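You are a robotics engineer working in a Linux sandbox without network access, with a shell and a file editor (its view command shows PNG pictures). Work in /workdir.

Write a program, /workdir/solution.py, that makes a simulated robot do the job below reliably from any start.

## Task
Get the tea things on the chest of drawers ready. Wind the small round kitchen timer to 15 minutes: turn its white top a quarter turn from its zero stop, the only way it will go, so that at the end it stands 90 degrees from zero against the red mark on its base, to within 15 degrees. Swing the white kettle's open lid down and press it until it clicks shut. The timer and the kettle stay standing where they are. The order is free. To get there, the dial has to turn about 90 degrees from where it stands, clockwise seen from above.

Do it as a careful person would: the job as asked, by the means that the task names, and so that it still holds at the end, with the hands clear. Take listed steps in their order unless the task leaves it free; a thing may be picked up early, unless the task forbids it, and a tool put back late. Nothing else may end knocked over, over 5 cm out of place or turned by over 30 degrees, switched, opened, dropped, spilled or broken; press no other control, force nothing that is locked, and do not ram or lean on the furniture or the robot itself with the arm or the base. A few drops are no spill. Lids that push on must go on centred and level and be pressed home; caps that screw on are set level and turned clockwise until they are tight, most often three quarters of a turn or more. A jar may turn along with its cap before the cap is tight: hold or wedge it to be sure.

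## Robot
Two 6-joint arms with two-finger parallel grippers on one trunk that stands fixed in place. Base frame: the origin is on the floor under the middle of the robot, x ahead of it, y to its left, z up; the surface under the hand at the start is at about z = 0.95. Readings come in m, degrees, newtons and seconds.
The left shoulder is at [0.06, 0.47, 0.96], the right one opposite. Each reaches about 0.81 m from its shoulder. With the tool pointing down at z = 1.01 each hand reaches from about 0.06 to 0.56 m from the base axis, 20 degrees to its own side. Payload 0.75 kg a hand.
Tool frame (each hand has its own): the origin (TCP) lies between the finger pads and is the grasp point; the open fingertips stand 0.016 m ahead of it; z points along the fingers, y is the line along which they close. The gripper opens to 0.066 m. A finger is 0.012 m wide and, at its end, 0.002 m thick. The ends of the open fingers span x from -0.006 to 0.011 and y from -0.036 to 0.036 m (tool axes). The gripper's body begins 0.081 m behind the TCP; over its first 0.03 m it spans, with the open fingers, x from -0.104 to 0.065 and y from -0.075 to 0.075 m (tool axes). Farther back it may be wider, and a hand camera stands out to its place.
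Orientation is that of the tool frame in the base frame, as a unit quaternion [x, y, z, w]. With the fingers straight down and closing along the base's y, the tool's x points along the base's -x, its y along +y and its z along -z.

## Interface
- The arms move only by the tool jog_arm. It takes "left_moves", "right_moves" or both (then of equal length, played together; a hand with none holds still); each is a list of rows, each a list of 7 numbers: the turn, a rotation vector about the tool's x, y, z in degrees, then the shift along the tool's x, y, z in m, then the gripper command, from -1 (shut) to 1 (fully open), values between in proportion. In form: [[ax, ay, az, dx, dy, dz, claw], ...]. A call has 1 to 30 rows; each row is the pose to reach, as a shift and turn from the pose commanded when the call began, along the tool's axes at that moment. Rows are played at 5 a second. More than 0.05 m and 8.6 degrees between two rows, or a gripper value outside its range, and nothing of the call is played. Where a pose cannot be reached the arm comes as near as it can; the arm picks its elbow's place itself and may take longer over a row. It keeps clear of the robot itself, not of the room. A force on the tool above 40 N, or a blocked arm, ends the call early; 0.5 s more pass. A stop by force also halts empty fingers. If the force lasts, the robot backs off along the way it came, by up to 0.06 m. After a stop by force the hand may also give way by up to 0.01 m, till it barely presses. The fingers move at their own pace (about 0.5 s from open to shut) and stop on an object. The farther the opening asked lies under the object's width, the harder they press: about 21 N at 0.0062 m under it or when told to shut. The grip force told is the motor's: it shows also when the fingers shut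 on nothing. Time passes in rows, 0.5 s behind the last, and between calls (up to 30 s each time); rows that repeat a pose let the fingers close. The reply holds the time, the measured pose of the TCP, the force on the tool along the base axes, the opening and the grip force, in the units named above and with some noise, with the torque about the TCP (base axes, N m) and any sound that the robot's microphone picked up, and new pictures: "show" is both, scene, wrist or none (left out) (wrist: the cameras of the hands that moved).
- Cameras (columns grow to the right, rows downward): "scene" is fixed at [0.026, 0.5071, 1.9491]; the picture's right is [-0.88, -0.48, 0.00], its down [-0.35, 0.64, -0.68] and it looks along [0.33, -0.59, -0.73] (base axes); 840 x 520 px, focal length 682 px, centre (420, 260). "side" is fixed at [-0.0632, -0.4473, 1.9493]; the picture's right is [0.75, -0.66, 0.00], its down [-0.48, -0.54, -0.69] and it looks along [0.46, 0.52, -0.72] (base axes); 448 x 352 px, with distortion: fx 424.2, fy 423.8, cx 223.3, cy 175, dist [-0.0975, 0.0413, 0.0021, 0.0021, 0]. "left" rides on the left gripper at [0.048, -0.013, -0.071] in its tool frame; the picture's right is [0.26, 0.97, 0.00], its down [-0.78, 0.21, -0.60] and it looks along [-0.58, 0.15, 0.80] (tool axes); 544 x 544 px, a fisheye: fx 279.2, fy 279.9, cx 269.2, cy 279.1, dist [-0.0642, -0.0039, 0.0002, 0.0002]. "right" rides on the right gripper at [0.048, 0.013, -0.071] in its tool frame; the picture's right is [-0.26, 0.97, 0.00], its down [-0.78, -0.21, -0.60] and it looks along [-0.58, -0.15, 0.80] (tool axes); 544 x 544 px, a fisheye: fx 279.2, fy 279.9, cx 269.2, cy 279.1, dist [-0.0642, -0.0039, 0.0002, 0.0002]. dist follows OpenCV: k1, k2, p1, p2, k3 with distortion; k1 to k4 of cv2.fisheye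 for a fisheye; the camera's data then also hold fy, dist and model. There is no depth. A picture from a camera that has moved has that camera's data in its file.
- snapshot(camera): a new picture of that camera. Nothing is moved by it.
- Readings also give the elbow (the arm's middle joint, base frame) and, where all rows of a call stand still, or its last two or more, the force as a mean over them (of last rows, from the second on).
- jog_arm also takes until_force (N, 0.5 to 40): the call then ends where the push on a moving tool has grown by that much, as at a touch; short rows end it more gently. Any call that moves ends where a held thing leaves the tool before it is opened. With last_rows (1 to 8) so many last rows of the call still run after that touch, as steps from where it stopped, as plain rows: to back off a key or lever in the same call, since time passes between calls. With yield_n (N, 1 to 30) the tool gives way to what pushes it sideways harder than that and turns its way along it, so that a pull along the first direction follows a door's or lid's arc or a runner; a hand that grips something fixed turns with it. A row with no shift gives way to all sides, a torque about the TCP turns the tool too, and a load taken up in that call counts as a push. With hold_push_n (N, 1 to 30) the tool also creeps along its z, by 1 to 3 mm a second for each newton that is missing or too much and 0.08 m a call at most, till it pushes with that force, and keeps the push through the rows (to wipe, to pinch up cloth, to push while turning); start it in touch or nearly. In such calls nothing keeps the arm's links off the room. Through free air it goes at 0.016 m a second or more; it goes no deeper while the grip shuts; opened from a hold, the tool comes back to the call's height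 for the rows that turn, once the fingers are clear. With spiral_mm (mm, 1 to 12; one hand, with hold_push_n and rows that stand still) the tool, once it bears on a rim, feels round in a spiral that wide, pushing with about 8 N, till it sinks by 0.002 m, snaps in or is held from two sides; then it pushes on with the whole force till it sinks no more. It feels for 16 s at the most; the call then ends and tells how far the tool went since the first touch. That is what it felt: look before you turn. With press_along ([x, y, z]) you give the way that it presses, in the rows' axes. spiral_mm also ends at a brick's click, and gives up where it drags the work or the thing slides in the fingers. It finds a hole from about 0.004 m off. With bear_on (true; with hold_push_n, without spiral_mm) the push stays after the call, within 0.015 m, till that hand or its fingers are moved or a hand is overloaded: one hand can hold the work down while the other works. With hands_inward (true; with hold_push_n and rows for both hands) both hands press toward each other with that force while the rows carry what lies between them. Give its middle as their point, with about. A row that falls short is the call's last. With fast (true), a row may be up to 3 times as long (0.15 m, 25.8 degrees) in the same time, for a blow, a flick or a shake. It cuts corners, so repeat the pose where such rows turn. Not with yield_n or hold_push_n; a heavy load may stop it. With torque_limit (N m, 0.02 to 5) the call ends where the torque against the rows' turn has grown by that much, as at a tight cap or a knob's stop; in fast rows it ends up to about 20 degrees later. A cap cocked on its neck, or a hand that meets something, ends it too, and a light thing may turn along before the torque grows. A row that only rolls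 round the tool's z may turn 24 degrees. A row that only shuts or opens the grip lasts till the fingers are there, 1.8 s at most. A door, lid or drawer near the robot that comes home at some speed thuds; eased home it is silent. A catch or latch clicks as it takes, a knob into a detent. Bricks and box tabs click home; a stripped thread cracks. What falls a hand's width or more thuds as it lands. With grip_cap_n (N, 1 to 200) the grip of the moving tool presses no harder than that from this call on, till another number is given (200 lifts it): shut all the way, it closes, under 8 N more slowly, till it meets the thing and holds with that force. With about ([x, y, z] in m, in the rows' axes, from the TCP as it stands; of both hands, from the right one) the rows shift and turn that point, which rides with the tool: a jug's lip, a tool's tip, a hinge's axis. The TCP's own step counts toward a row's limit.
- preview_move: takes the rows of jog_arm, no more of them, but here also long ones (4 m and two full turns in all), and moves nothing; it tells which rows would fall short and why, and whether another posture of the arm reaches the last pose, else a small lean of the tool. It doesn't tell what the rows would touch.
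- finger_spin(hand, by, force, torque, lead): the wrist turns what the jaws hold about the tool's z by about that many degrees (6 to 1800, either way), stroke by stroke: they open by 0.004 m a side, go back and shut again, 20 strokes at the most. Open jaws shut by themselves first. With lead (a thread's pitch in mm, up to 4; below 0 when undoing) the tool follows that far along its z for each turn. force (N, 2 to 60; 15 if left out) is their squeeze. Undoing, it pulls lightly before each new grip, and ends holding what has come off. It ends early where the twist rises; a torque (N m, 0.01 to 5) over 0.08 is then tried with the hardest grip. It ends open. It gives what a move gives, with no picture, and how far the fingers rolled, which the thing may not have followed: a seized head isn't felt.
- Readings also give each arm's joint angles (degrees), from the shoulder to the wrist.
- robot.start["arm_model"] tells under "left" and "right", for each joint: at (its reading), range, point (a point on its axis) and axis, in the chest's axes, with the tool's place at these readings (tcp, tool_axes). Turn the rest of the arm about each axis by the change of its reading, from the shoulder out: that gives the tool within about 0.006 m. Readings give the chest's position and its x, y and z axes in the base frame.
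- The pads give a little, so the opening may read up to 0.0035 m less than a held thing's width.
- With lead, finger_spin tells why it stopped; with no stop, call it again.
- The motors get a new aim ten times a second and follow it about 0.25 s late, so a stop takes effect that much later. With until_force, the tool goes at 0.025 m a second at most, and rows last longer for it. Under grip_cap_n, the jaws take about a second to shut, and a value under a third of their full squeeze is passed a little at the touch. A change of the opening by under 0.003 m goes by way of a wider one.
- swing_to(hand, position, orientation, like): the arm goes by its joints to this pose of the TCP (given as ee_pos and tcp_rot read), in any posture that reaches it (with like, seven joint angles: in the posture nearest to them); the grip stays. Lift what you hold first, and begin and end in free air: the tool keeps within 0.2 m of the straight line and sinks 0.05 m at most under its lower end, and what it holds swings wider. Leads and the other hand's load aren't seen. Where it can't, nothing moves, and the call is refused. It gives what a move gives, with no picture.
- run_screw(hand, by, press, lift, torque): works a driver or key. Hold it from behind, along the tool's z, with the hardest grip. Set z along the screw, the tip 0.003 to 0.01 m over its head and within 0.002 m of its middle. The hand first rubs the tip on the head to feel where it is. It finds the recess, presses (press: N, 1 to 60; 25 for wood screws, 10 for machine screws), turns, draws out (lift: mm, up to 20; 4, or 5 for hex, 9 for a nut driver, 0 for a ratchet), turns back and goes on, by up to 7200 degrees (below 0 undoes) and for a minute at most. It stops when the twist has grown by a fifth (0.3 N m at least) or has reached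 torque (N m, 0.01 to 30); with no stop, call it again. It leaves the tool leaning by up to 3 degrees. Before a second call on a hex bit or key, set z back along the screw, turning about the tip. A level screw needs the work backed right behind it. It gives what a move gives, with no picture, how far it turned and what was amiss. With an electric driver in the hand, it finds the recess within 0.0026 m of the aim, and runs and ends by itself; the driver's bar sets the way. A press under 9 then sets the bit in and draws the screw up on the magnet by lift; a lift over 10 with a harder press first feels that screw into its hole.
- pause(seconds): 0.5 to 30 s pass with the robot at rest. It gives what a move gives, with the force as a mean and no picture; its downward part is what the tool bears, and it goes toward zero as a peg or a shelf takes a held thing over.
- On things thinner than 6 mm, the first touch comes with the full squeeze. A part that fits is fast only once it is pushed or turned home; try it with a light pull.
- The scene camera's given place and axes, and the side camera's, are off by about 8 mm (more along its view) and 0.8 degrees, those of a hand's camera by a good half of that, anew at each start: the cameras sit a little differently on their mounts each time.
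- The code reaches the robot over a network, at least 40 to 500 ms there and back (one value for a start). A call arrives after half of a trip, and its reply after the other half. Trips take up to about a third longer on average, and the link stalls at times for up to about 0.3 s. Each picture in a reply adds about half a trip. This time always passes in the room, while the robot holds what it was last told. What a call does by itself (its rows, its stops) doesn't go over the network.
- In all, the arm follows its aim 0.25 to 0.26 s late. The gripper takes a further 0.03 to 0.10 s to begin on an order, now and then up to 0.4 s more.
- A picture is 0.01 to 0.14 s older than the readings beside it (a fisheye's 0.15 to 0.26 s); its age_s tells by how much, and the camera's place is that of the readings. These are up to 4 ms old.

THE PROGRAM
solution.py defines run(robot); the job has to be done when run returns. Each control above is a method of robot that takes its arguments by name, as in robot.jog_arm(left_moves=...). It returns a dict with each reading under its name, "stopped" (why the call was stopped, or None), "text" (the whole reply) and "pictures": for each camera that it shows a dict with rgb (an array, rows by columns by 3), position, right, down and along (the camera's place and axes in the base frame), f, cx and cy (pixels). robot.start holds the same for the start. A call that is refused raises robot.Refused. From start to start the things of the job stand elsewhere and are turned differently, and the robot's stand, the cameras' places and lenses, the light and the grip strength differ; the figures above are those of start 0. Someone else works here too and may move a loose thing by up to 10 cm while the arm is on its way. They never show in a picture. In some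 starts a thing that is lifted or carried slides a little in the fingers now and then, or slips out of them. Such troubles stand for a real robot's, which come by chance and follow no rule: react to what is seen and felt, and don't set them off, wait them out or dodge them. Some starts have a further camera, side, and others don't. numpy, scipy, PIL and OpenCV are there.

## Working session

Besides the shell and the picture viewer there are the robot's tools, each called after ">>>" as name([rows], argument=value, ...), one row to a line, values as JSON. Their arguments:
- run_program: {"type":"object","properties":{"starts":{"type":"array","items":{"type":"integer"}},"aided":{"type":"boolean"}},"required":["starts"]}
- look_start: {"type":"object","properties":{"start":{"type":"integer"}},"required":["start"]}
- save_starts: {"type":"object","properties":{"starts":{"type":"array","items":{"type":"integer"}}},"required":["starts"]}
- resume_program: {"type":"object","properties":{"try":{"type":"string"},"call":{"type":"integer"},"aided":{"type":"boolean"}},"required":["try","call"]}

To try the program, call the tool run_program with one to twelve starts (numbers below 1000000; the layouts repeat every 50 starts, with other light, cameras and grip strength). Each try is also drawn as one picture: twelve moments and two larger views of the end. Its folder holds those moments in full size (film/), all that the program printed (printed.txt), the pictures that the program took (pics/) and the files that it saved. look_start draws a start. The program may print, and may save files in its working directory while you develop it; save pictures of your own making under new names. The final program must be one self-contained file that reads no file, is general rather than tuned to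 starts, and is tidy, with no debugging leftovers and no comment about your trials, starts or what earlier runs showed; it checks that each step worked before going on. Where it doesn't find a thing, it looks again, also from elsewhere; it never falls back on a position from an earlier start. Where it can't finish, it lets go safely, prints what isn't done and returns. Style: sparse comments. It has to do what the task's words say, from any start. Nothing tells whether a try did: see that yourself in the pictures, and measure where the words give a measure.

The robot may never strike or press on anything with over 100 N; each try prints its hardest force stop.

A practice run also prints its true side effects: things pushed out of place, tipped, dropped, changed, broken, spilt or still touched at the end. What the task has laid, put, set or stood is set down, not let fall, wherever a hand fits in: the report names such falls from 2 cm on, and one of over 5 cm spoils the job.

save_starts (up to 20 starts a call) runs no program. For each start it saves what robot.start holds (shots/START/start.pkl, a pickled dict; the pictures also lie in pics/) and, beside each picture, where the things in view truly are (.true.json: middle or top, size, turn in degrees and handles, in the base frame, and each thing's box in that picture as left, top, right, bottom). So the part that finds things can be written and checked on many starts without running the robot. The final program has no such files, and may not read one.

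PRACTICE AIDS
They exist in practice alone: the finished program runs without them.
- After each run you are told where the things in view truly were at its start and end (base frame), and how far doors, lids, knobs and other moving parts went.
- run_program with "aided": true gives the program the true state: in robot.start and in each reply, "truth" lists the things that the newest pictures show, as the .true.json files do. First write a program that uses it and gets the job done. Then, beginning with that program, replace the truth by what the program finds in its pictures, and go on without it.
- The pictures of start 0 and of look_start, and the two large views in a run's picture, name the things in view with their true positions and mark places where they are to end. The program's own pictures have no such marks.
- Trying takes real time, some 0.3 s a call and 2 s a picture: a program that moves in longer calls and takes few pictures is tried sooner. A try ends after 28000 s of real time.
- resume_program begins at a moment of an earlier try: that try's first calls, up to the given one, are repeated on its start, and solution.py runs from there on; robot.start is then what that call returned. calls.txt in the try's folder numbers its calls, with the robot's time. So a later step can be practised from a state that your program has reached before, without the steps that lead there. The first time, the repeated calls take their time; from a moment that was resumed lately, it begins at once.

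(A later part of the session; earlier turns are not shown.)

>>> run_program(starts=[0,8], aided=true)

```text
start 0: the program ran to its end; ended at 180 s after 122 calls; force stops 1, the hardest at 40 N; side effects: timer was pushed out of place; picture: runs/009_start0/film.png
truly, at the start (base frame, m): dial middle [0.299, 0.093, 0.998], turned to 0.0 degrees (shut 0.0, open 355.0); kettle lid middle [0.551, -0.113, 1.206], turned to 81.8 degrees (shut 0.0, open 82.0); sponge middle [0.355, -0.416, 0.966]; wood cleaner bottle trigger middle [0.565, -0.473, 1.175], turned to -0.0 degrees (shut 0.0, open 20.0); wood cleaner bottle middle [0.565, -0.51, 1.085], turned -90.0 degrees; kitchen timer middle [0.299, 0.093, 0.967], turned -55.0 degrees; kettle switch middle [0.453, -0.115, 0.972], turned to 0.0 degrees (shut 0.0, open 14.0)
truly, at the end (base frame, m): dial middle [0.283, 0.109, 0.998], turned to 263.8 degrees (shut 0.0, open 355.0); kettle lid middle [0.551, -0.113, 1.206], turned to 81.8 degrees (shut 0.0, open 82.0); kitchen timer middle [0.283, 0.109, 0.967], turned -113.0 degrees; sponge middle [0.355, -0.416, 0.966]; wood cleaner bottle trigger middle [0.565, -0.473, 1.175], turned to -0.0 degrees (shut 0.0, open 20.0); wood cleaner bottle middle [0.565, -0.51, 1.085], turned -90.0 degrees; kettle switch middle [0.453, -0.115, 0.972], turned to 0.0 degrees (shut 0.0, open 14.0); kettle middle [0.55, -0.091, 1.048], turned -90.0 degrees; top chest drawer middle [0.413, -0.2, 0.81], slid to 0.0 (shut 0.0, open 0.343)
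truly, parts that move: dial turns from 0 (shut) to 355 (open) degrees: 0 at the start, 0 to 276.2 on the way, 263.8 at the end; kettle lid turns from 0 (shut) to 82 (open) degrees: 81.8 at the start, 81.8 to 81.8 on the way, 81.8 at the end; wood cleaner bottle trigger turns from 0 (shut) to 20 (open) degrees: -0 at the start, -0 to -0 on the way, -0 at the end; kettle switch turns from 0 (shut) to 14 (open) degrees: 0 at the start, 0 to 0 on the way, 0 at the end; top chest drawer slides from 0 (shut) to 343 (open) mm: 0 at the start, 0 to 0 on the way, 0 at the end
  turn_dial left head -13 lean 0.0 stroke 93
lean 0 F 8 feed 0 dial,base,dx,dy [94.  0. -1.  1.]
  turn_dial left head -13 lean 0.0 stroke 93
lean 0 F 4 feed 0 dial,base,dx,dy [90. -1.  1. -1.]
TEXT jog_arm ['stopped in row 13 (left hand): the force on the tool passed its limit at 40 N (the readings are from after the stop); the commanded pose is now the measured one']
stopped in row 13 (left hand): the force on the tool passed its limit at 40 N (the readings are from after the stop); the commanded pose is now the measured one
lean 0 F 12 feed 0 dial,base,dx,dy [ -1. -45.  -1.  -1.]
  turn_dial left head -13 lean 0.0 stroke 93
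lean 22 F 8 feed 0 dial,base,dx,dy [  4. -81.  -3.   5.]
  turn_dial left head -13 lean 0.0 stroke 93
lean 22 F 8 feed 1 dial,base,dx,dy [89.  1. -3.  4.]
  turn_dial left head -106 lean 0.0 stroke -93
lean 22 F 12 feed 1 dial,base,dx,dy [-12.  68.  -9.   8.]

start 8: the program ran to its end; ended at 164 s after 124 calls; force stops 4, the hardest at 40 N; side effects: none; picture: runs/009_start8/film.png
truly, at the start (base frame, m): dial middle [0.34, -0.005, 0.998], turned to 0.0 degrees (shut 0.0, open 355.0); kettle lid middle [0.551, -0.113, 1.206], turned to 81.8 degrees (shut 0.0, open 82.0); sponge middle [0.355, -0.328, 0.966]; wood cleaner bottle trigger middle [0.565, -0.473, 1.175], turned to -0.0 degrees (shut 0.0, open 20.0); wood cleaner bottle middle [0.565, -0.51, 1.085], turned -90.0 degrees; kettle switch middle [0.453, -0.115, 0.972], turned to 0.0 degrees (shut 0.0, open 14.0)
truly, at the end (base frame, m): dial middle [0.337, -0.008, 0.998], turned to 191.7 degrees (shut 0.0, open 355.0); kettle lid middle [0.551, -0.113, 1.206], turned to 81.8 degrees (shut 0.0, open 82.0); kitchen timer middle [0.337, -0.008, 0.967], turned 141.0 degrees; kettle switch middle [0.453, -0.115, 0.972], turned to 0.0 degrees (shut 0.0, open 14.0); kettle middle [0.55, -0.091, 1.048], turned -90.0 degrees; sponge middle [0.355, -0.328, 0.966]; top chest drawer middle [0.413, -0.2, 0.81], slid to 0.0 (shut 0.0, open 0.343)
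truly, parts that move: dial turns from 0 (shut) to 355 (open) degrees: 0 at the start, 0 to 194 on the way, 191.7 at the end; kettle lid turns from 0 (shut) to 82 (open) degrees: 81.8 at the start, 81.8 to 81.8 on the way, 81.8 at the end; wood cleaner bottle trigger turns from 0 (shut) to 20 (open) degrees: -0 at the start, -0 to -0 on the way, -0 at the end; kettle switch turns from 0 (shut) to 14 (open) degrees: 0 at the start, 0 to 0 on the way, 0 at the end; top chest drawer slides from 0 (shut) to 343 (open) mm: 0 at the start, 0 to 0 on the way, 0 at the end; second chest drawer slides from 0 (shut) to 343 (open) mm: 0 at the start, 0 to 0 on the way, 0 at the end
TEXT jog_arm ['stopped in row 6 (right hand): the force on the tool passed its limit at 40 N (the readings are from after the stop); the commanded pose is now the measured one']
stopped in row 6 (right hand): the force on the tool passed its limit at 40 N (the readings are from after the stop); the commanded pose is now the measured one
lean 0 F 8 feed 0 dial,base,dx,dy [0. 0. 0. 0.]
  turn_dial right head 104 lean 2.5 stroke 93
lean 0 F 4 feed 0 dial,base,dx,dy [90. -2.  0.  1.]
TEXT jog_arm ['stopped in row 4 (right hand): the force on the tool passed its limit at 40 N (the readings are from after the stop); the commanded pose is now the measured one']
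stopped in row 4 (right hand): the force on the tool passed its limit at 40 N (the readings are from after the stop); the commanded pose is now the measured one
lean 0 F 12 feed 0 dial,base,dx,dy [-3.  0.  0.  0.]
TEXT jog_arm ['stopped in row 6 (right hand): the force on the tool passed its limit at 40 N (the readings are from after the stop); the commanded pose is now the measured one']
stopped in row 6 (right hand): the force on the tool passed its limit at 40 N (the readings are from after the stop); the commanded pose is now the measured one
lean 22 F 8 feed 0 dial,base,dx,dy [12.  2. -2. -2.]
  turn_dial right head 105 lean 2.5 stroke 93
lean 22 F 8 feed 1 dial,base,dx,dy [94.  2. -1. -2.]
TEXT jog_arm ['stopped in row 6 (right hand): the force on the tool passed its limit at 40 N (the readings are from after the stop); the commanded pose is now the measured one']
stopped in row 6 (right hand): the force on the tool passed its limit at 40 N (the readings are from after the stop); the commanded pose is now the measured one
lean 22 F 12 feed 1 dial,base,dx,dy [-2.  0.  0.  0.]
```

```bash
cd /workdir; cat dev/main.py
```

```text
"""Shut the kettle's lid, then wind the kitchen timer to 15 minutes."""
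import copy
from typing import NamedTuple

import cv2
import numpy as np
from scipy.ndimage import gaussian_filter1d, grey_closing, map_coordinates, median_filter
from scipy.optimize import least_squares
from scipy.spatial.transform import Rotation as Rot

UP = np.array([0.0, 0.0, 1.0])
CIRCLE = np.arange(360)
TOP_Z = 0.95
WORKSPACE = np.array([0.45, 0.0, TOP_Z]), (0.3, 0.65, 0)

# Outline of the open finger on the +y side (tool frame); edges are (from, to, samples).
FINGER = np.array([
    [19.7, 54.6, -36.4], [8.8, 34.8, 15.1], [9.0, 32.9, 15.3], [-0.9, 32.8, 15.2],
    [-25.8, 39.8, -52.7], [-22.7, 41.2, -58.8], [-19.7, 41.2, -59.3], [-19.2, 41.2, -61.0],
    [-19.4, 41.2, -71.3], [3.7, 41.0, -56.1], [17.7, 41.4, -55.9], [16.2, 40.1, -50.1],
    [9.7, 39.9, -43.2], [6.0, 38.8, -24.8]]) / 1000
FINGER_EDGES = [(0, 1, 14), (2, 3, 6), (3, 4, 18), (5, 6, 2), (7, 8, 4), (10, 9, 4), (12, 11, 3), (13, 12, 4)]
# The hand as balls: x, y, z in the tool frame, and radius.
HAND_BALLS = np.array([
    [4, 35, 10, 8], [4, -35, 10, 8], [0, 45, -20, 18], [0, -45, -20, 18], [0, 52, -55, 28], [0, -52, -55, 28],
    [0, 50, -95, 32], [0, -50, -95, 32], [50, 0, -78, 20], [-82, 0, -113, 34], [0, 0, -140, 45],
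    [0, 0, -200, 40]]) / 1000
TIPS = np.array([0.0, 0.0, 0.016])

# The kettle's own axes: origin at its foot, x toward the spout. The lid's: origin at the hinge, z outward.
BODY_HEIGHTS, BODY_RADII = [0.017, 0.03, 0.08, 0.19], [0.075, 0.077, 0.073, 0.06]
HINGE = np.array([-0.062, 0.0, 0.199])
LID_OPEN = 82.0
LID_RIM = np.array([[min(0.062 + 0.06 * np.cos(a), 0.111), 0.06 * np.sin(a), 0.0]
                    for a in np.radians(np.arange(-160, 161, 10))])

DIAL_HEIGHT = 0.048
DIAL_RADIUS = 0.031
DIAL_PROFILE = np.array([[31.0, -13.0], [31.1, 4.4], [28.2, 10.1], [25.0, 12.2], [20.0, 14.0]]) / 1000
# The print on the dial in degrees from its zero: numerals with their widths, and ticks, alike on both halves.
NUMERALS = {0: 8, 60: 15, 120: 15, 240: 15, 300: 15}
TICKS = 6 * np.array([0, 2, 3, 5, 6, 9, 10, 13, 14, 17, 20, 21, 24, 25, 28, 29])
# A little past the quarter turn, since the wound timer runs back.
DIAL_GOAL = 93.0
DIAL_TOLERANCE = 6.0
GRIP_DEPTH = 0.005
PRESS_FORCE = 8.0
FEED = 0

SHOULDER = np.eye(6)[1]
# Degrees by which a joint trails, per lever (m per degree): the shoulder as it rises, and each joint per newton.
SHOULDER_LAG = 250.0
GIVE = np.degrees(1) ** 2 / np.array([80, 80, 80, 40, 40, 40])


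class Setback(Exception):
    """A step did not work out."""


def unit(v):
    return v / (np.linalg.norm(v, axis=-1, keepdims=True) + 1e-12)


def dot(a, b):
    return np.sum(a * b, axis=-1)


def wrap(angle):
    return (angle + 180) % 360 - 180


def level(azimuth):
    a = np.radians(azimuth)
    return np.stack([np.cos(a), np.sin(a), 0 * a], -1)


def bearing(v):
    return np.degrees(np.arctan2(v[..., 1], v[..., 0]))


def turn(axes, *angles):
    return Rot.from_euler(axes, np.stack(np.broadcast_arrays(*angles), -1), degrees=True)


def tool_frame(heading, lean):
    """Fingers down, their tips swung toward the heading by the lean; they close on a level line."""
    return turn("ZY", heading, 180 - lean)


def combinations(*values):
    return [v.ravel() for v in np.meshgrid(*values)]


def grid(middle, span, step):
    return middle + np.stack(combinations(*(np.arange(-s, s + step / 2, step) for s in span)), -1)


def peak(places, scores):
    near = np.linalg.norm(places - places[scores.argmax()], axis=1) < 0.025
    return places[near & (scores > scores.max() - 0.05)].mean(axis=0)


def sample(image, uv):
    return map_coordinates(image, [uv[..., 1], uv[..., 0]], order=1, mode="nearest")


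class Pose(NamedTuple):
    position: np.ndarray
    rotation: Rot

    def point(self, local):
        return self.position + self.rotation.apply(local)

    def local(self, point):
        return self.rotation.inv().apply(point - self.position)


class View:
    """A picture with its camera."""

    def __init__(self, picture):
        self.rgb = cv2.GaussianBlur(np.asarray(picture["rgb"], np.float32), (0, 0), 0.7)
        self.red, self.green, self.blue = np.log(self.rgb + 10).transpose(2, 0, 1)
        self.position = np.array(picture["position"], float)
        self.axes = np.array([picture["right"], picture["down"], picture["along"]], float)
        self.focal = np.array([picture["f"], picture.get("fy", picture["f"])], float)
        self.centre = np.array([picture["cx"], picture["cy"]], float)
        self.dist = np.array(picture.get("dist", np.zeros(5)), float)
        self.fisheye = picture.get("model") == "fisheye"

    def placed(self, position, axes):
        view = copy.copy(self)
        view.position, view.axes = position, axes
        return view

    def project(self, points):
        q = (points - self.position) @ self.axes.T
        k = self.dist
        if self.fisheye:
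            r = np.hypot(q[..., 0], q[..., 1]) + 1e-12
            t = np.minimum(np.arctan2(r, q[..., 2]), 1.8)
            xy = q[..., :2] * (t * np.polyval([*k[3::-1], 1], t * t) / r)[..., None]
        else:
            depth = np.maximum(q[..., 2], 1e-3)
            x, y = q[..., 0] / depth, q[..., 1] / depth
            r = np.minimum(x * x + y * y, 1.5)
            gain = np.polyval([k[4], k[1], k[0], 1], r)
            xy = np.stack([x * gain + 2 * k[2] * x * y + k[3] * (r + 2 * x * x),
                           y * gain + 2 * k[3] * x * y + k[2] * (r + 2 * y * y)], -1)
        return xy * self.focal + self.centre

    def pixels(self, length, place):
        return self.focal[0] * length / np.linalg.norm(place - self.position)

    def shows(self, uv):
        height, width = self.red.shape
        inside = np.all((uv > 1) & (uv < [width - 2, height - 2]), axis=-1)
        if self.fisheye:
            inside &= np.linalg.norm(uv - self.centre, axis=-1) < self.focal[0]
        return inside

    def edge(self, points, tangents):
        """Pixels of an edge and the normals to the right of its run."""
        uv = self.project(points)
        run = unit(self.project(points + 1e-4 * unit(tangents)) - uv)
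        return uv, np.stack([-run[..., 1], run[..., 0]], -1)

    def contrast(self, shade, outline, width):
        """How clearly outlines part dark from bright, from -1 to 1."""
        uv, normal = outline
        step = sample(shade, uv + width * normal) - sample(shade, uv - width * normal)
        return (np.clip(step / 0.55, -1, 1) * self.shows(uv)).mean(axis=-1)


def fit_edges(view, channel, outline, x, spread, reaches, mean=None):
    """Fit outline(x), pixels with normals from dark to bright; gives x and the share that lies on edges."""
    image = view.rgb[..., channel]
    mean = x if mean is None else mean
    for reach in reaches:
        uv, normal = outline(x)
        steps = np.arange(-reach, reach + 0.01, 0.25)
        line = uv[:, None] + normal[:, None] * steps[:, None]
        rise = sample(image, line + normal[:, None]) - sample(image, line - normal[:, None])
        best = np.argmax(rise * (1 - 0.3 * (steps / max(reach, 6)) ** 2), axis=1)
        index = np.arange(len(uv))
        found = line[index, best]
        valid = (rise[index, best] > 6) & (best > 0) & (best < len(steps) - 1) & view.shows(found)

        def misses(x):
            uv, normal = outline(x)
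            return dot(uv - found, normal) * valid

        def cost(x):
            miss = misses(x) / (reach / 4)
            return np.r_[1.5 * np.sign(miss) * np.sqrt(np.log1p(miss ** 2)), (x - mean) / spread]

        x = least_squares(cost, x, x_scale=spread, max_nfev=12).x
    return x, np.mean(valid & (np.abs(misses(x)) < reaches[-1] * 0.6))


def fit_mount(view):
    """Correct a hand camera's place in the tool frame by the open fingers that it sees."""
    points = np.vstack([np.linspace(FINGER[a], FINGER[b], n + 2)[1:-1] for a, b, n in FINGER_EDGES])
    runs = np.vstack([np.tile(FINGER[b] - FINGER[a], (n, 1)) for a, b, n in FINGER_EDGES])
    points, runs = np.vstack([points, points * [1, -1, 1]]), np.vstack([runs, runs * [-1, 1, -1]])

    def mounted(x):
        return view.placed(view.position + x[:3], Rot.from_rotvec(x[3:]).apply(view.axes))

    shifts = grid(0, [0.015] * 3, 0.0025)
    shift = shifts[view.contrast(view.red, view.edge(points - shifts[:, None], runs), 5).argmax()]
    x, quality = fit_edges(view, 0, lambda x: mounted(x).edge(points, runs), np.r_[shift, 0, 0, 0],
                           0.0055, (10, 6, 3, 2), mean=np.zeros(6))
    return mounted(x), quality


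class Kettle(NamedTuple):
    foot: np.ndarray
    yaw: float
    lid: float

    def on_lid(self, points, angle):
        return self.foot + turn("ZY", self.yaw, 0).apply(HINGE) + turn("ZY", self.yaw, -angle).apply(points)

    def lid_outline(self, view):
        rim = self.on_lid(LID_RIM, self.lid)
        uv, normal = view.edge(rim, np.gradient(rim, axis=-2))
        return uv, normal * np.sign(dot(normal, uv - uv.mean(axis=-2, keepdims=True)))[..., None]

    def body_outline(self, view):
        """The lower part of the white body: its two sides and its near bottom edge."""
        side = np.linspace(0.035, 0.13, 6)
        height = np.r_[side[::-1], np.full(9, BODY_HEIGHTS[0]), side][:, None]
        around = bearing(view.position - self.foot) + np.r_[[-90] * 6, np.linspace(-70, 70, 9), [90] * 6]
        points = self.foot + level(around) * np.interp(height, BODY_HEIGHTS, BODY_RADII) + UP * height
        return view.edge(points, -np.gradient(points, axis=-2))

    def posts(self):
        """Upright cylinders around it: the middle of the top, and the radius."""
        parts = [(0, 0.11, 0.077), (0, 0.21, 0.068), (0.06, 0.2, 0.022), (0.012, 0.228, 0.015), (-0.11, 0.2, 0.035)]
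        if self.lid:
            parts.append((-0.055, 0.31, 0.055))
        return [[*(self.foot + ahead * level(self.yaw) + top * UP), radius] for ahead, top, radius in parts]


def find_kettle(view, known):
    """Search the whole top for the kettle. A shut lid does not show its yaw: that is taken from the known one."""
    feet = grid(*WORKSPACE, 0.006)[:, None]
    width = view.pixels(0.007, WORKSPACE[0])
    body = view.contrast(view.blue, Kettle(feet, 0, 0).body_outline(view), width)
    likely = np.argsort(-body)[:300]
    lids = [(yaw, LID_OPEN) for yaw in range(-180, 180, 5)] + ([(known.yaw, 0)] if known else [])
    scores = np.array([view.contrast(view.red, Kettle(feet[likely], *lid).lid_outline(view), width) for lid in lids])
    scores = (scores + body[likely]) / 2
    if scores.max() < 0.68:
        return None
    i, j = np.unravel_index(scores.argmax(), scores.shape)
    yaw, angle = lids[i]

    def kettle(x):
        return Kettle(np.r_[x[:2], TOP_Z], x[2], angle)

    def outline(x):
        return np.concatenate([kettle(x).body_outline(view), kettle(x).lid_outline(view)], axis=1)

    spread = np.array([0.02, 0.02, 15 if angle else 0.1])
    return kettle(fit_edges(view, 0, outline, np.r_[feet[likely[j], 0, :2], yaw], spread, (5, 3))[0])


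def fit_lid(view, guess):
    """The kettle as a hand camera shows it by its lid, open or down."""
    feet = grid(guess.foot, (0.06, 0.06, 0.03), 0.006)
    width = view.pixels(0.008, guess.foot + HINGE[2] * UP)
    scores = {angle: view.contrast(view.red, Kettle(feet[:, None], guess.yaw, angle).lid_outline(view), width)
              for angle in (LID_OPEN, 0)}
    for angle, score in scores.items():
        if score.max() > 0.7:
            x, quality = fit_edges(view, 0, lambda x: Kettle(x[:3], x[3], angle).lid_outline(view),
                                   np.r_[peak(feet, score), guess.yaw], np.array([0.01, 0.01, 0.01, 2]), (12, 8, 5))
            if quality > 0.45:
                return Kettle(x[:3], x[3], angle)
    raise Setback("the hand camera does not show the lid")


def dial_contour(eye, centre, count):
    """Points of the dial's outline as seen from eye, with their outward normals."""
    centre = centre[..., None, :]
    distance = np.linalg.norm(centre - eye, axis=-1, keepdims=True)
    sight = (centre - eye) / distance
    across = unit(np.cross(sight, [0.6, 0.0, 0.8]))
    angle = np.linspace(0, 2 * np.pi, count, endpoint=False)[:, None]
    lean = np.minimum(0.029 / distance, 0.9)
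    normal = (across * np.cos(angle) + np.cross(sight, across) * np.sin(angle)) * np.sqrt(1 - lean ** 2) - sight * lean
    outward = normal * [1, 1, 0]
    support = np.stack([np.linalg.norm(outward, axis=-1), normal[..., 2]], -1) @ DIAL_PROFILE.T
    corner = DIAL_PROFILE[support.argmax(axis=-1)]
    return centre + unit(outward) * corner[..., :1] + UP * corner[..., 1:], normal


def find_dial(view, middle, span, least):
    """The place near middle that looks most like a white knob on brown wood, if it scores at least that."""
    places = grid(middle, span, 0.005)
    hub = view.project(places)[:, None]
    spokes = view.project(dial_contour(view.position, places, 16)[0]) - hub
    inner, outer = hub + 0.75 * spokes, hub + 1.25 * spokes
    warmth = view.red - view.green
    white = np.minimum(sample(view.blue, inner), sample(view.blue, hub + 0.3 * spokes))
    step = np.clip((white - sample(view.blue, outer)) / 0.7, -1, 1)
    brown = np.clip((sample(warmth, outer) - sample(warmth, inner)) / 0.1, -1, 1)
    scores = ((0.7 * step + 0.3 * brown) * view.shows(outer)).mean(axis=1)
    return peak(places, scores) if scores.max() > least else None


def fit_dial(view, guess, span):
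    def outline(centre):
        points, normal = dial_contour(view.position, centre, 64)
        return view.edge(points, np.cross(points - view.position, normal))

    for start in (find_dial(view, guess, (span, span, 0), 0.6), guess):
        if start is not None:
            size = view.pixels(DIAL_RADIUS, start)
            centre, quality = fit_edges(view, 2, outline, start, 0.02, (4 + size / 5, 3 + size / 10, 4, 3))
            if quality > 0.6:
                return centre
    raise Setback("the hand camera does not show the timer")


def unroll(view, shade, centre, azimuths, low, high):
    """The mean shade of a band round the timer's side."""
    points = centre + DIAL_RADIUS * level(azimuths) + UP * np.linspace(low, high, 8)[:, None, None]
    return sample(shade, view.project(points)).mean(axis=0)


def zero_scores(view, centre):
    """For each azimuth, how well the dial's print agrees with its zero standing there."""
    aside = np.arange(-58, 59)
    azimuths = bearing(view.position - centre) + aside
    weight = np.cos(np.radians(aside))
    on_dial = azimuths - CIRCLE[:, None]
    numerals = sum(np.abs(wrap(on_dial - at)) < width / 2 for at, width in NUMERALS.items())
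    ticks = sum(np.abs(wrap(2 * (on_dial - at))) < 2 for at in TICKS)
    scores = np.zeros(len(CIRCLE))
    for printed, low, high in ((numerals, -0.004, 0.003), (ticks, -0.0105, -0.0055)):
        shade = unroll(view, view.green, centre, azimuths, low, high)
        ink = np.vstack([grey_closing(shade, 21) - shade, gaussian_filter1d(1.0 * printed, 1.7)])
< truncated lines 347-498 >
...tation, start.local(centre))
        aims = np.array([p + lag + PRESS_FORCE * self.levers(p) * GIVE for p in postures])
        if FEED:
            rate = np.gradient(postures, axis=0)
            aims[:, 1] += FEED * SHOULDER_LAG * self.levers(self.now)[1] * np.clip(rate[:, 1] / 0.15, -1, 0)
        self.play([*np.linspace(self.aim, aims[0], 6)[1:], aims[0]])
        self.play([*aims, aims[-1]])
        self.glide(self.now + lag, 0.008)
        return -(self.pose(self.now).rotation * start.rotation.inv()).as_rotvec(degrees=True)[2]

    def look(self):
        reply = self.robot.snapshot(camera=self.side)
        self.clicks += "click" in reply["text"]
        self.picture = View(reply["pictures"][self.side])
        if self.mount_quality < 0.85:
            read = self.pose(self.read)
            mount, quality = fit_mount(self.picture.placed(read.local(self.picture.position),
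                                                           read.rotation.inv().apply(self.picture.axes)))
            if quality > self.mount_quality:
                self.mount, self.mount_quality = mount, quality
        return self.view()

    def view(self):
        pose = self.pose(self.now)
        return self.picture.placed(pose.point(self.mount.position), pose.rotation.apply(self.mount.axes))

    def fit_slack(self, sightings, height):
        """Fit the wrist's slack to sightings (reading, place in the tool frame) of one thing at a known height."""
        reads, seen = map(np.array, zip(*sightings))
        sight = unit(seen - self.mount.position)

        def misses(x):
            miss = self.pose(reads + np.r_[0, 0, 0, x[3:]]).local(x[:3]) - seen
            return miss - 0.7 * sight * dot(miss, sight)[:, None]

        def cost(x):
            return np.r_[misses(x).ravel() / 0.0008, (x[2] - height) / 0.006, x[3:] / 3]

        x = least_squares(cost, np.r_[self.pose(self.read).point(seen[-1]), 0, 0, 0], x_scale="jac").x
        if np.abs(misses(x)).max() > 0.005 or np.abs(x[3:]).max() > 10:
            self.slack = np.zeros(6)
            raise Setback("the timer has been moved")
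        self.slack = np.r_[0, 0, 0, x[3:]]


class Job:
    """The two steps, and what is known of the kettle and the timer."""

    def __init__(self, robot):
        self.robot = robot
        self.hands = [Hand(robot, side) for side in ("right", "left")]
        self.hand = None
        self.kettle = self.dial = self.mark = None
        self.sightings = []
        self.wound = 0.0
        self.latched = False

    def posts(self, timer=True):
        posts = [[0, 0, TOP_Z, 10]] + (self.kettle.posts() if self.kettle else [])
        if timer and self.dial is not None:
            posts.append([*(self.dial + DIAL_PROFILE[-1, 1] * UP), DIAL_RADIUS])
        return posts

    def ease(self, hand, postures, room):
        """0 for postures with that much room round the hand, -1 with none; -inf where it cannot go."""
        gap = hand.clearance(postures, self.posts(timer=False))
        return np.where(hand.reaches(postures) & (gap > 0.008), np.minimum(gap / room, 1) - 1, -np.inf)

    def park(self):
        if self.hand:
            self.hand.travel(self.hand.home, self.posts())
            self.hand = None

    def use(self, hand):
        if hand is not self.hand:
            self.park()
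            self.hand = hand
            hand.renew_aim()

    def snapshot(self, camera):
        return View(self.robot.snapshot(camera=camera)["pictures"][camera])

    def overviews(self):
        """Pictures of the whole top, from one place after another."""
        yield self.snapshot("scene")
        if "side" in self.robot.start["pictures"]:
            yield self.snapshot("side")
        for share in (1.0, 0.5):
            for hand in self.hands:
                self.use(hand)
                hand.travel(np.array([share * bearing(WORKSPACE[0] - hand.shoulder), -95, 55, 0, 80, 0]), self.posts())
                views = self.snapshot("scene"), hand.look()
                self.park()
                yield from views

    def survey(self, views):
        """Update the places of the kettle and the timer; tells for each whether it was found."""
        kettle = dial = None
        for view in views:
            kettle = kettle or find_kettle(view, self.kettle)
            if dial is None:
                dial = find_dial(view, WORKSPACE[0] + DIAL_HEIGHT * UP, WORKSPACE[1], 0.8)
            if kettle and dial is not None:
                break
        self.kettle = kettle or self.kettle
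        self.dial = self.dial if dial is None else dial
        return kettle is not None, dial is not None

    def plan_push(self):
        """The hand, its orientation and the spot on the lid, beside the knob, for a push from behind."""
        kettle, plans = self.kettle, []
        for hand in self.hands:
            ahead = bearing(kettle.foot - hand.shoulder)
            spot = np.array([0.08, 0.027 * np.sign(wrap(kettle.yaw - ahead)), 0.005])
            aside, lean = combinations(np.arange(-60, 61, 5), np.arange(60, 81, 2))
            frames = tool_frame(ahead + aside, lean)
            places = [kettle.on_lid(spot, angle) for angle in (LID_OPEN, 55, 25, 0)]
            askew = np.abs(wrap(ahead + aside - kettle.yaw))
            fits = np.all([hand.reaches(hand.posture(place, frames)) for place in places], axis=0) & (askew < 70)
            merit = np.where(fits, -lean - 0.2 * askew - np.maximum(askew - 45, 0), -np.inf)
            plans.append((merit.max(), hand, frames[merit.argmax()], spot))
        return best_plan(plans, "the lid")

    def face_lid(self):
        """Bring a hand near the lid in stages, and find the lid anew at each."""
        for distance in (0.14, 0.08):
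            hand, frame, spot = self.plan_push()
            self.use(hand)
            hand.travel(hand.posture(self.kettle.on_lid(spot * [1, 0, 1], LID_OPEN), frame, TIPS + distance * UP),
                        self.posts())
            self.kettle = fit_lid(hand.look(), self.kettle)
        return hand, frame, spot

    def shut_lid(self):
        if not self.survey(self.overviews())[0]:
            raise Setback("the kettle was not found")
        hand, frame, spot = self.face_lid()
        clicks = hand.clicks
        force = 8 if self.kettle.lid else 16
        try:
            hand.grip(-1.0)
            hand.move(hand.posture(self.kettle.on_lid(spot + 0.025 * UP, LID_OPEN), frame), 0.01)
            for angle in (70, 50, 30, 10):
                hand.move(hand.posture(self.kettle.on_lid(spot, angle), frame), 0.005)
            hand.press_down(force)
        finally:
            hand.lift(0.08)
            hand.renew_aim()
            hand.move(hand.posture(self.kettle.on_lid(spot * [1, 0, 1], LID_OPEN), frame, TIPS + 0.12 * UP))
            hand.grip(1.0)
            self.latched |= hand.clicks > clicks
        self.kettle = fit_lid(hand.look(), self.kettle)
        if self.kettle.lid:
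            self.latched = False
            raise Setback("the lid is still open")
        if not self.latched:
            raise Setback("the lid is down, but no click was heard")

    def sight(self, span=0.02):
        """Find the dial in a hand's picture. Its sightings together also give the slack in the wrist."""
        hand = self.hand
        seen = hand.pose(hand.now).local(fit_dial(hand.look(), self.dial, span))
        if self.sightings is not None:
            self.sightings.append((hand.read, seen))
            hand.fit_slack(self.sightings, TOP_Z + DIAL_HEIGHT)
        shift = hand.pose(hand.now).point(seen) - self.dial
        self.dial = self.dial + shift
        if self.kettle:
            self.kettle = self.kettle._replace(foot=self.kettle.foot + shift)
        return seen

    def face_timer(self, hand):
        """Bring this hand over the timer, unless it is there."""
        if hand is self.hand:
            return
        self.use(hand)
        self.sightings = []
        aside, lean = combinations(np.arange(-90, 91, 10), np.arange(10, 61, 5))
        for stage, distance in enumerate((0.19, 0.13, 0.08)):
            frames = tool_frame(bearing(self.dial - hand.shoulder) + aside, lean)
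            postures = hand.posture(self.dial, frames, distance * UP)
            merit = self.ease(hand, postures, 0.06) - 0.005 * lean - 0.001 * np.abs(aside)
            hand.travel(*best_plan(zip(merit, postures), "the timer"), self.posts())
            if stage == 0:
                self.survey([self.snapshot("scene")])
            self.sight(0.06)

    def mark_visibility(self, eyes):
        """How well a mark at each azimuth would show from these places, from 0 to 1."""
        return np.clip((unit(eyes - self.dial) @ level(CIRCLE).T - 0.25) / 0.45, 0, 1)

    def plan_view(self, odds):
        """The hand and the posture that are likeliest to show the red mark."""
        plans = []
        for hand in self.hands:
            ahead = bearing(self.dial - hand.shoulder)
            roll, lean = combinations(np.arange(-160, 161, 10), np.arange(0, 46, 7.5))
            frames = turn("ZYZ", ahead, 180 - lean, roll)
            for spot in np.array([[-0.08, 0, 0.04], [-0.06, 0, 0.055], [-0.035, 0, 0.065], [0, 0, 0.08]]):
                postures = hand.posture(self.dial, frames, spot)
                eyes = hand.pose(postures).point(self.hand.mount.position)
                merit = (self.mark_visibility(eyes) @ odds / odds.sum() + self.ease(hand, postures, 0.035)
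                         - 0.0005 * np.abs(roll) - 0.001 * lean - 0.35 * (hand is not self.hand))
                merit[hand.clearance(postures, self.posts()) < 0.02] = -np.inf
                merit[hand.pose(postures).point(TIPS)[:, 2] < self.dial[2] + 0.02] = -np.inf
                plans.append((merit.max(), hand, frames[merit.argmax()], spot))
        return best_plan(plans, "a view of the timer")

    def read_dial(self):
        """Degrees from the dial's zero to the red mark, or None if the mark does not show from anywhere."""
        scores = np.zeros(len(CIRCLE))
        prior = 1.0 if self.mark is None else 0.02 + np.exp(-(wrap(CIRCLE - self.mark) / 15) ** 2)
        for _ in range(6):
            odds = np.roll(np.exp((scores - scores.max()) / 0.1), round(self.wound)) + 0.002
            hand, frame, spot = self.plan_view(prior * gaussian_filter1d(odds, 6, mode="wrap"))
            self.face_timer(hand)
            hand.travel(hand.posture(self.dial, frame, spot), self.posts())
            self.sight(0.03)
            view = hand.view()
            fresh = zero_scores(view, self.dial)
            scores += fresh
            mark = find_mark(view, self.dial)
            if mark is not None:
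                readings = np.arange(-20, 160)
                zeros = np.round(mark - readings).astype(int) % 360
                best = scores[zeros].argmax()
                if fresh[zeros[best]] > 0.4:
                    self.mark = mark
                    return float(readings[best])
            prior = prior * (1 - 0.98 * self.mark_visibility(view.position) ** 0.5)
        return None

    def plan_grip(self, angle, hands):
        """The hand, heading, lean and stroke for a turn: upright if reach and the kettle allow, and all of it."""
        plans = []
        for hand in hands:
            aside, lean = combinations(np.arange(-120, 121, 10), np.arange(0, 46, 2.5))
            middle = bearing(self.dial - hand.shoulder) + aside
            for strokes in (1, 2, 3):
                stroke = angle / strokes
                ease = np.min([self.ease(hand, hand.posture(self.dial, tool_frame(middle + part * stroke, lean)), 0.025)
                               for part in np.linspace(-0.5, 0.5, 7)], axis=0)
                merit = ease - 0.02 * lean - 0.0003 * np.abs(aside) - 0.4 * strokes - 0.2 * (hand is not self.hand)
                best = merit.argmax()
                plans.append((merit[best], hand, middle[best] + stroke / 2, lean[best], stroke))
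        return best_plan(plans, "the timer's dial")

    def turn_dial(self, angle):
        """One clockwise stroke. The hand bears down meanwhile, or the base would turn along."""
        self.face_timer(self.plan_grip(angle, self.hands)[0])
        hand, heading, lean, stroke = self.plan_grip(angle, [self.hand])
        frame = tool_frame(heading, lean)

        def over_dial(height):
            return hand.raised(hand.posture(self.dial, frame, TIPS - GRIP_DEPTH * UP), height)

        hand.travel(over_dial(0.08), self.posts())
        try:
            for height in (0.05, 0.03):
                hand.settle(over_dial(height), 0.003)
                self.sight()
            self.sightings = None
            for height in (0.018, 0):
                hand.settle(over_dial(height), 0.001)
            if np.abs(self.sight() - TIPS + GRIP_DEPTH * UP).max() > 0.005:
                raise Setback("the fingers are not round the dial")
            hand.grip(-1.0)
            if abs(hand.reading("grip_width") - 2 * DIAL_RADIUS) > 0.004:
                raise Setback("the fingers do not hold the dial")
            self.wound += hand.twist(self.dial, stroke)
        finally:
            hand.grip(1.0)
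            hand.lift(0.07)

    def wind_timer(self):
        if not self.survey(self.overviews())[1]:
            raise Setback("the timer was not found")
        self.face_timer(self.plan_grip(DIAL_GOAL - self.wound, self.hands)[0])
        for strokes_left in range(6, -1, -1):
            reading = self.read_dial()
            self.wound = self.wound if reading is None else reading
            if abs(self.wound - DIAL_GOAL) <= DIAL_TOLERANCE:
                break
            if not strokes_left:
                raise Setback(f"the dial stands at {self.wound:.0f} degrees")
            self.turn_dial(DIAL_GOAL - self.wound)
        if reading is None:
            raise Setback("the dial was turned, but the red mark was not seen to check it")

    def attempt(self, step):
        """Try a step a few times, clearing the hands after each; gives why it failed, or None."""
        for _ in range(4):
            try:
                self.park()
                step()
                self.park()
                return None
            except (Setback, self.robot.Refused) as setback:
                reason = str(setback)
        try:
            self.park()
        except (Setback, self.robot.Refused):
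            reason += "; the hand could not be drawn back"
        return reason


def best_plan(plans, what):
    merit, *plan = max(plans, key=lambda plan: plan[0])
    if merit == -np.inf:
        raise Setback(f"{what} is out of reach")
    return plan


def run(robot):
    job = Job(robot)
    for name, step in (("shutting the kettle's lid", job.shut_lid), ("winding the timer", job.wind_timer)):
        reason = job.attempt(step)
        print(f"Not done: {name}: {reason}." if reason else f"Done: {name}.")
```

```bash
cd /workdir; cat dev/wrap.py dev/x1.py; ls runs; ls dev
```

```text
import pickle as _pk, traceback as _tb, time as _time
_LOG=dict(calls=[],pics=[]);_OUT=[];_S={}
np.set_printoptions(suppress=True,precision=4,linewidth=200)
def _say(*a,loud=False):
    t=' '.join(map(str,a));_OUT.append(f"{_S.get('clock',0):6.1f} "+t)
    if loud:print(t)
class _Proxy:
    def __init__(s,r): s._r=r;s.start=r.start;s.Refused=r.Refused
    def __getattr__(s,n):
        def f(**k):
            try:r=getattr(s._r,n)(**k)
            except s._r.Refused as e:_say('REFUSED',n,e,loud=True);raise
            _S['clock']=r.get('clock',_S.get('clock',0))
            ex=[l for l in r['text'].split('\n') if l and not l.startswith(('left_','right_','chest','clock','left joints','right joints','stops so far'))]
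            if ex and n!='snapshot':_say('TEXT',n,ex,loud='click' not in ex[0])
            for cam,p in (r.get('pictures') or {}).items():
                T={t['name']:t for t in r.get('truth') or []};_S['T']=T
                h=_S['job'].hand
                _LOG['pics'].append(dict(cam=cam,pic={**p,'rgb':cv2.imencode('.png',p['rgb'])[1]},truth=T,read=h and h.read,slack=h and h.slack,dial=_S['job'].dial,kettle=_S['job'].kettle and tuple(_S['job'].kettle)))
                _say('pic',len(_LOG['pics'])-1,cam,[[t[k] for k in('centre','now','yaw','tilt') if k in t] for t in T.values() if t['name'] in('dial','kitchen timer','kettle lid')])
            return r
        return f
def _hook(owner,name,show,loud=False):
    f=owner[name] if isinstance(owner,dict) else getattr(owner,name)
    def g(*a,**k):
        try:r=f(*a,**k)
        except Setback as e:
            _say('SETBACK',name,e,loud=name in('shut_lid','wind_timer'));raise
        _say(' ',name,show(r,*a,**k),loud=loud);return r
    if isinstance(owner,dict):owner[name]=g
    else:setattr(owner,name,g)
def _st(r,h,*a,**k):
    _LOG['calls'].append(dict(side=h.side,aim=h.aim,read=h.read,slack=h.slack,F=h.reading('wrist_force'),T=h.reading('wrist_torque'),j=h.reading('joint angles'),opt=k))
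    p=h.pose(h.now)
    return f"{h.side[0]} tips {p.point(TIPS)} lead {((h.pose(h.aim).position-h.pose(h.read).position)*1000).round(1)} rv {(p.rotation*tool_frame(0,0).inv()).as_euler('ZYX',degrees=True).round(1)} F {h.reading('wrist_force')} Tz {h.reading('wrist_torque')[2]} w {h.reading('grip_width')} {h.reading('finger_force')} dq {(h.aim-h.read)[1:3].round(1)} el {h.read[2]:.0f}"
_hook(Hand,'play',_st)
_hook(Hand,'renew_aim',_st)
_hook(Hand,'twist',lambda r,*a:round(r,1))
_hook(globals(),'fit_mount',lambda r,*a:f"{r[0].position} {r[1]:.2f}")
_hook(globals(),'fit_lid',lambda r,*a:r)
_hook(globals(),'fit_edges',lambda r,*a,**k:round(r[1],2))
_hook(globals(),'find_mark',lambda r,v,c:f"{r} cam az {bearing(v.position-c):.0f} el {np.degrees(np.arcsin(unit(v.position-c)[2])):.0f}")
_hook(globals(),'zero_scores',lambda r,*a:f"{r.argmax()} {r.max():.2f}")
_hook(Job,'survey',lambda r,j,*a:f"{r} {j.kettle} {j.dial}")
_hook(Job,'sight',lambda r,j,*a:f"seen {((r-TIPS)*1000).round(1)} dial {j.dial} slack {j.hand.slack[3:].round(1)}")
_hook(Job,'plan_push',lambda r,*a:f"{r[0].side} {(r[1]*tool_frame(0,0).inv()).as_euler('ZYX',degrees=True).round()}")
_hook(Job,'plan_grip',lambda r,*a:_S.setdefault('pg',0)*0*0 or _S.update(grip=f"{r[0].side} head {r[1]:.0f} lean {r[2]} stroke {r[3]:.0f}") or _S['grip'])
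_hook(Job,'turn_dial',lambda r,*a:_S['grip'],loud=True)
_hook(Job,'read_dial',lambda r,j:f"{r} mark {j.mark and round(j.mark)} true {[[t[k] for k in('now','yaw') if k in t] for t in _S['T'].values() if t['name'] in('dial','kitchen timer')]} pics {len(_LOG['pics'])} t {_S['clock']}",loud=True)
_hook(Job,'shut_lid',lambda *a:'ok');_hook(Job,'wind_timer',lambda *a:'ok')
_init=Job.__init__
def _ini(j,r): _S['job']=j;_init(j,r)
Job.__init__=_ini
_run=run
def run(robot):
    try:_run(_Proxy(robot))
    except Exception:_say(_tb.format_exc(),loud=True)
    finally:
        _pk.dump(_LOG,open('log.pkl','wb'));open('trace.txt','w').write('\n'.join(_OUT)+'\n')

def _run(robot):
    global PRESS_FORCE,FEED
    j=Job(robot);j.survey(j.overviews());h=j.plan_grip(93,j.hands)[0];j.face_timer(h)
    pg=j.plan_grip;sign=1
    def tr():
        j.sight();T=_S['T'];return np.r_[T['dial']['now'],T['kitchen timer']['yaw'],np.array(T['dial']['centre'][:2])*1000]
    a=tr()
    for lean,PRESS_FORCE,FEED in ((0,8,0),(0,4,0),(0,12,0),(22,8,0),(22,8,1),(22,12,1)):
        def plan(angle,hands):
            r=list(pg(angle,hands));r[2]=max(r[2],lean);return r
        j.plan_grip=lambda angle,hands:plan(angle,[h])
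        ang=93 if a[0]<200 else -93
        try:j.turn_dial(ang)
        except Setback as e:print(e)
        b=tr();d=b-a;d[1]=wrap(d[1]);_say('lean',lean,'F',PRESS_FORCE,'feed',FEED,'dial,base,dx,dy',d.round(),loud=True);a=b
003_start0
004_start0
005_start25
005_start34
006_start25
007_start0
007_start25
008_start0
008_start8
009_start0
009_start8
common.py
core.py
d1.pkl
d1.py
d2.py
d3.py
e1.py
e2.py
e3.py
e4.py
e5.py
f1.py
f2.py
f3.py
fingers.pkl
hand0.py
j1.py
j2.py
k1.py
k2.py
kettle.py
lib0.py
m0.png
m1.png
main.py
mont.py
p1.py
s1.py
scale.py
show.py
t1.py
wrap.py
x1.py
```

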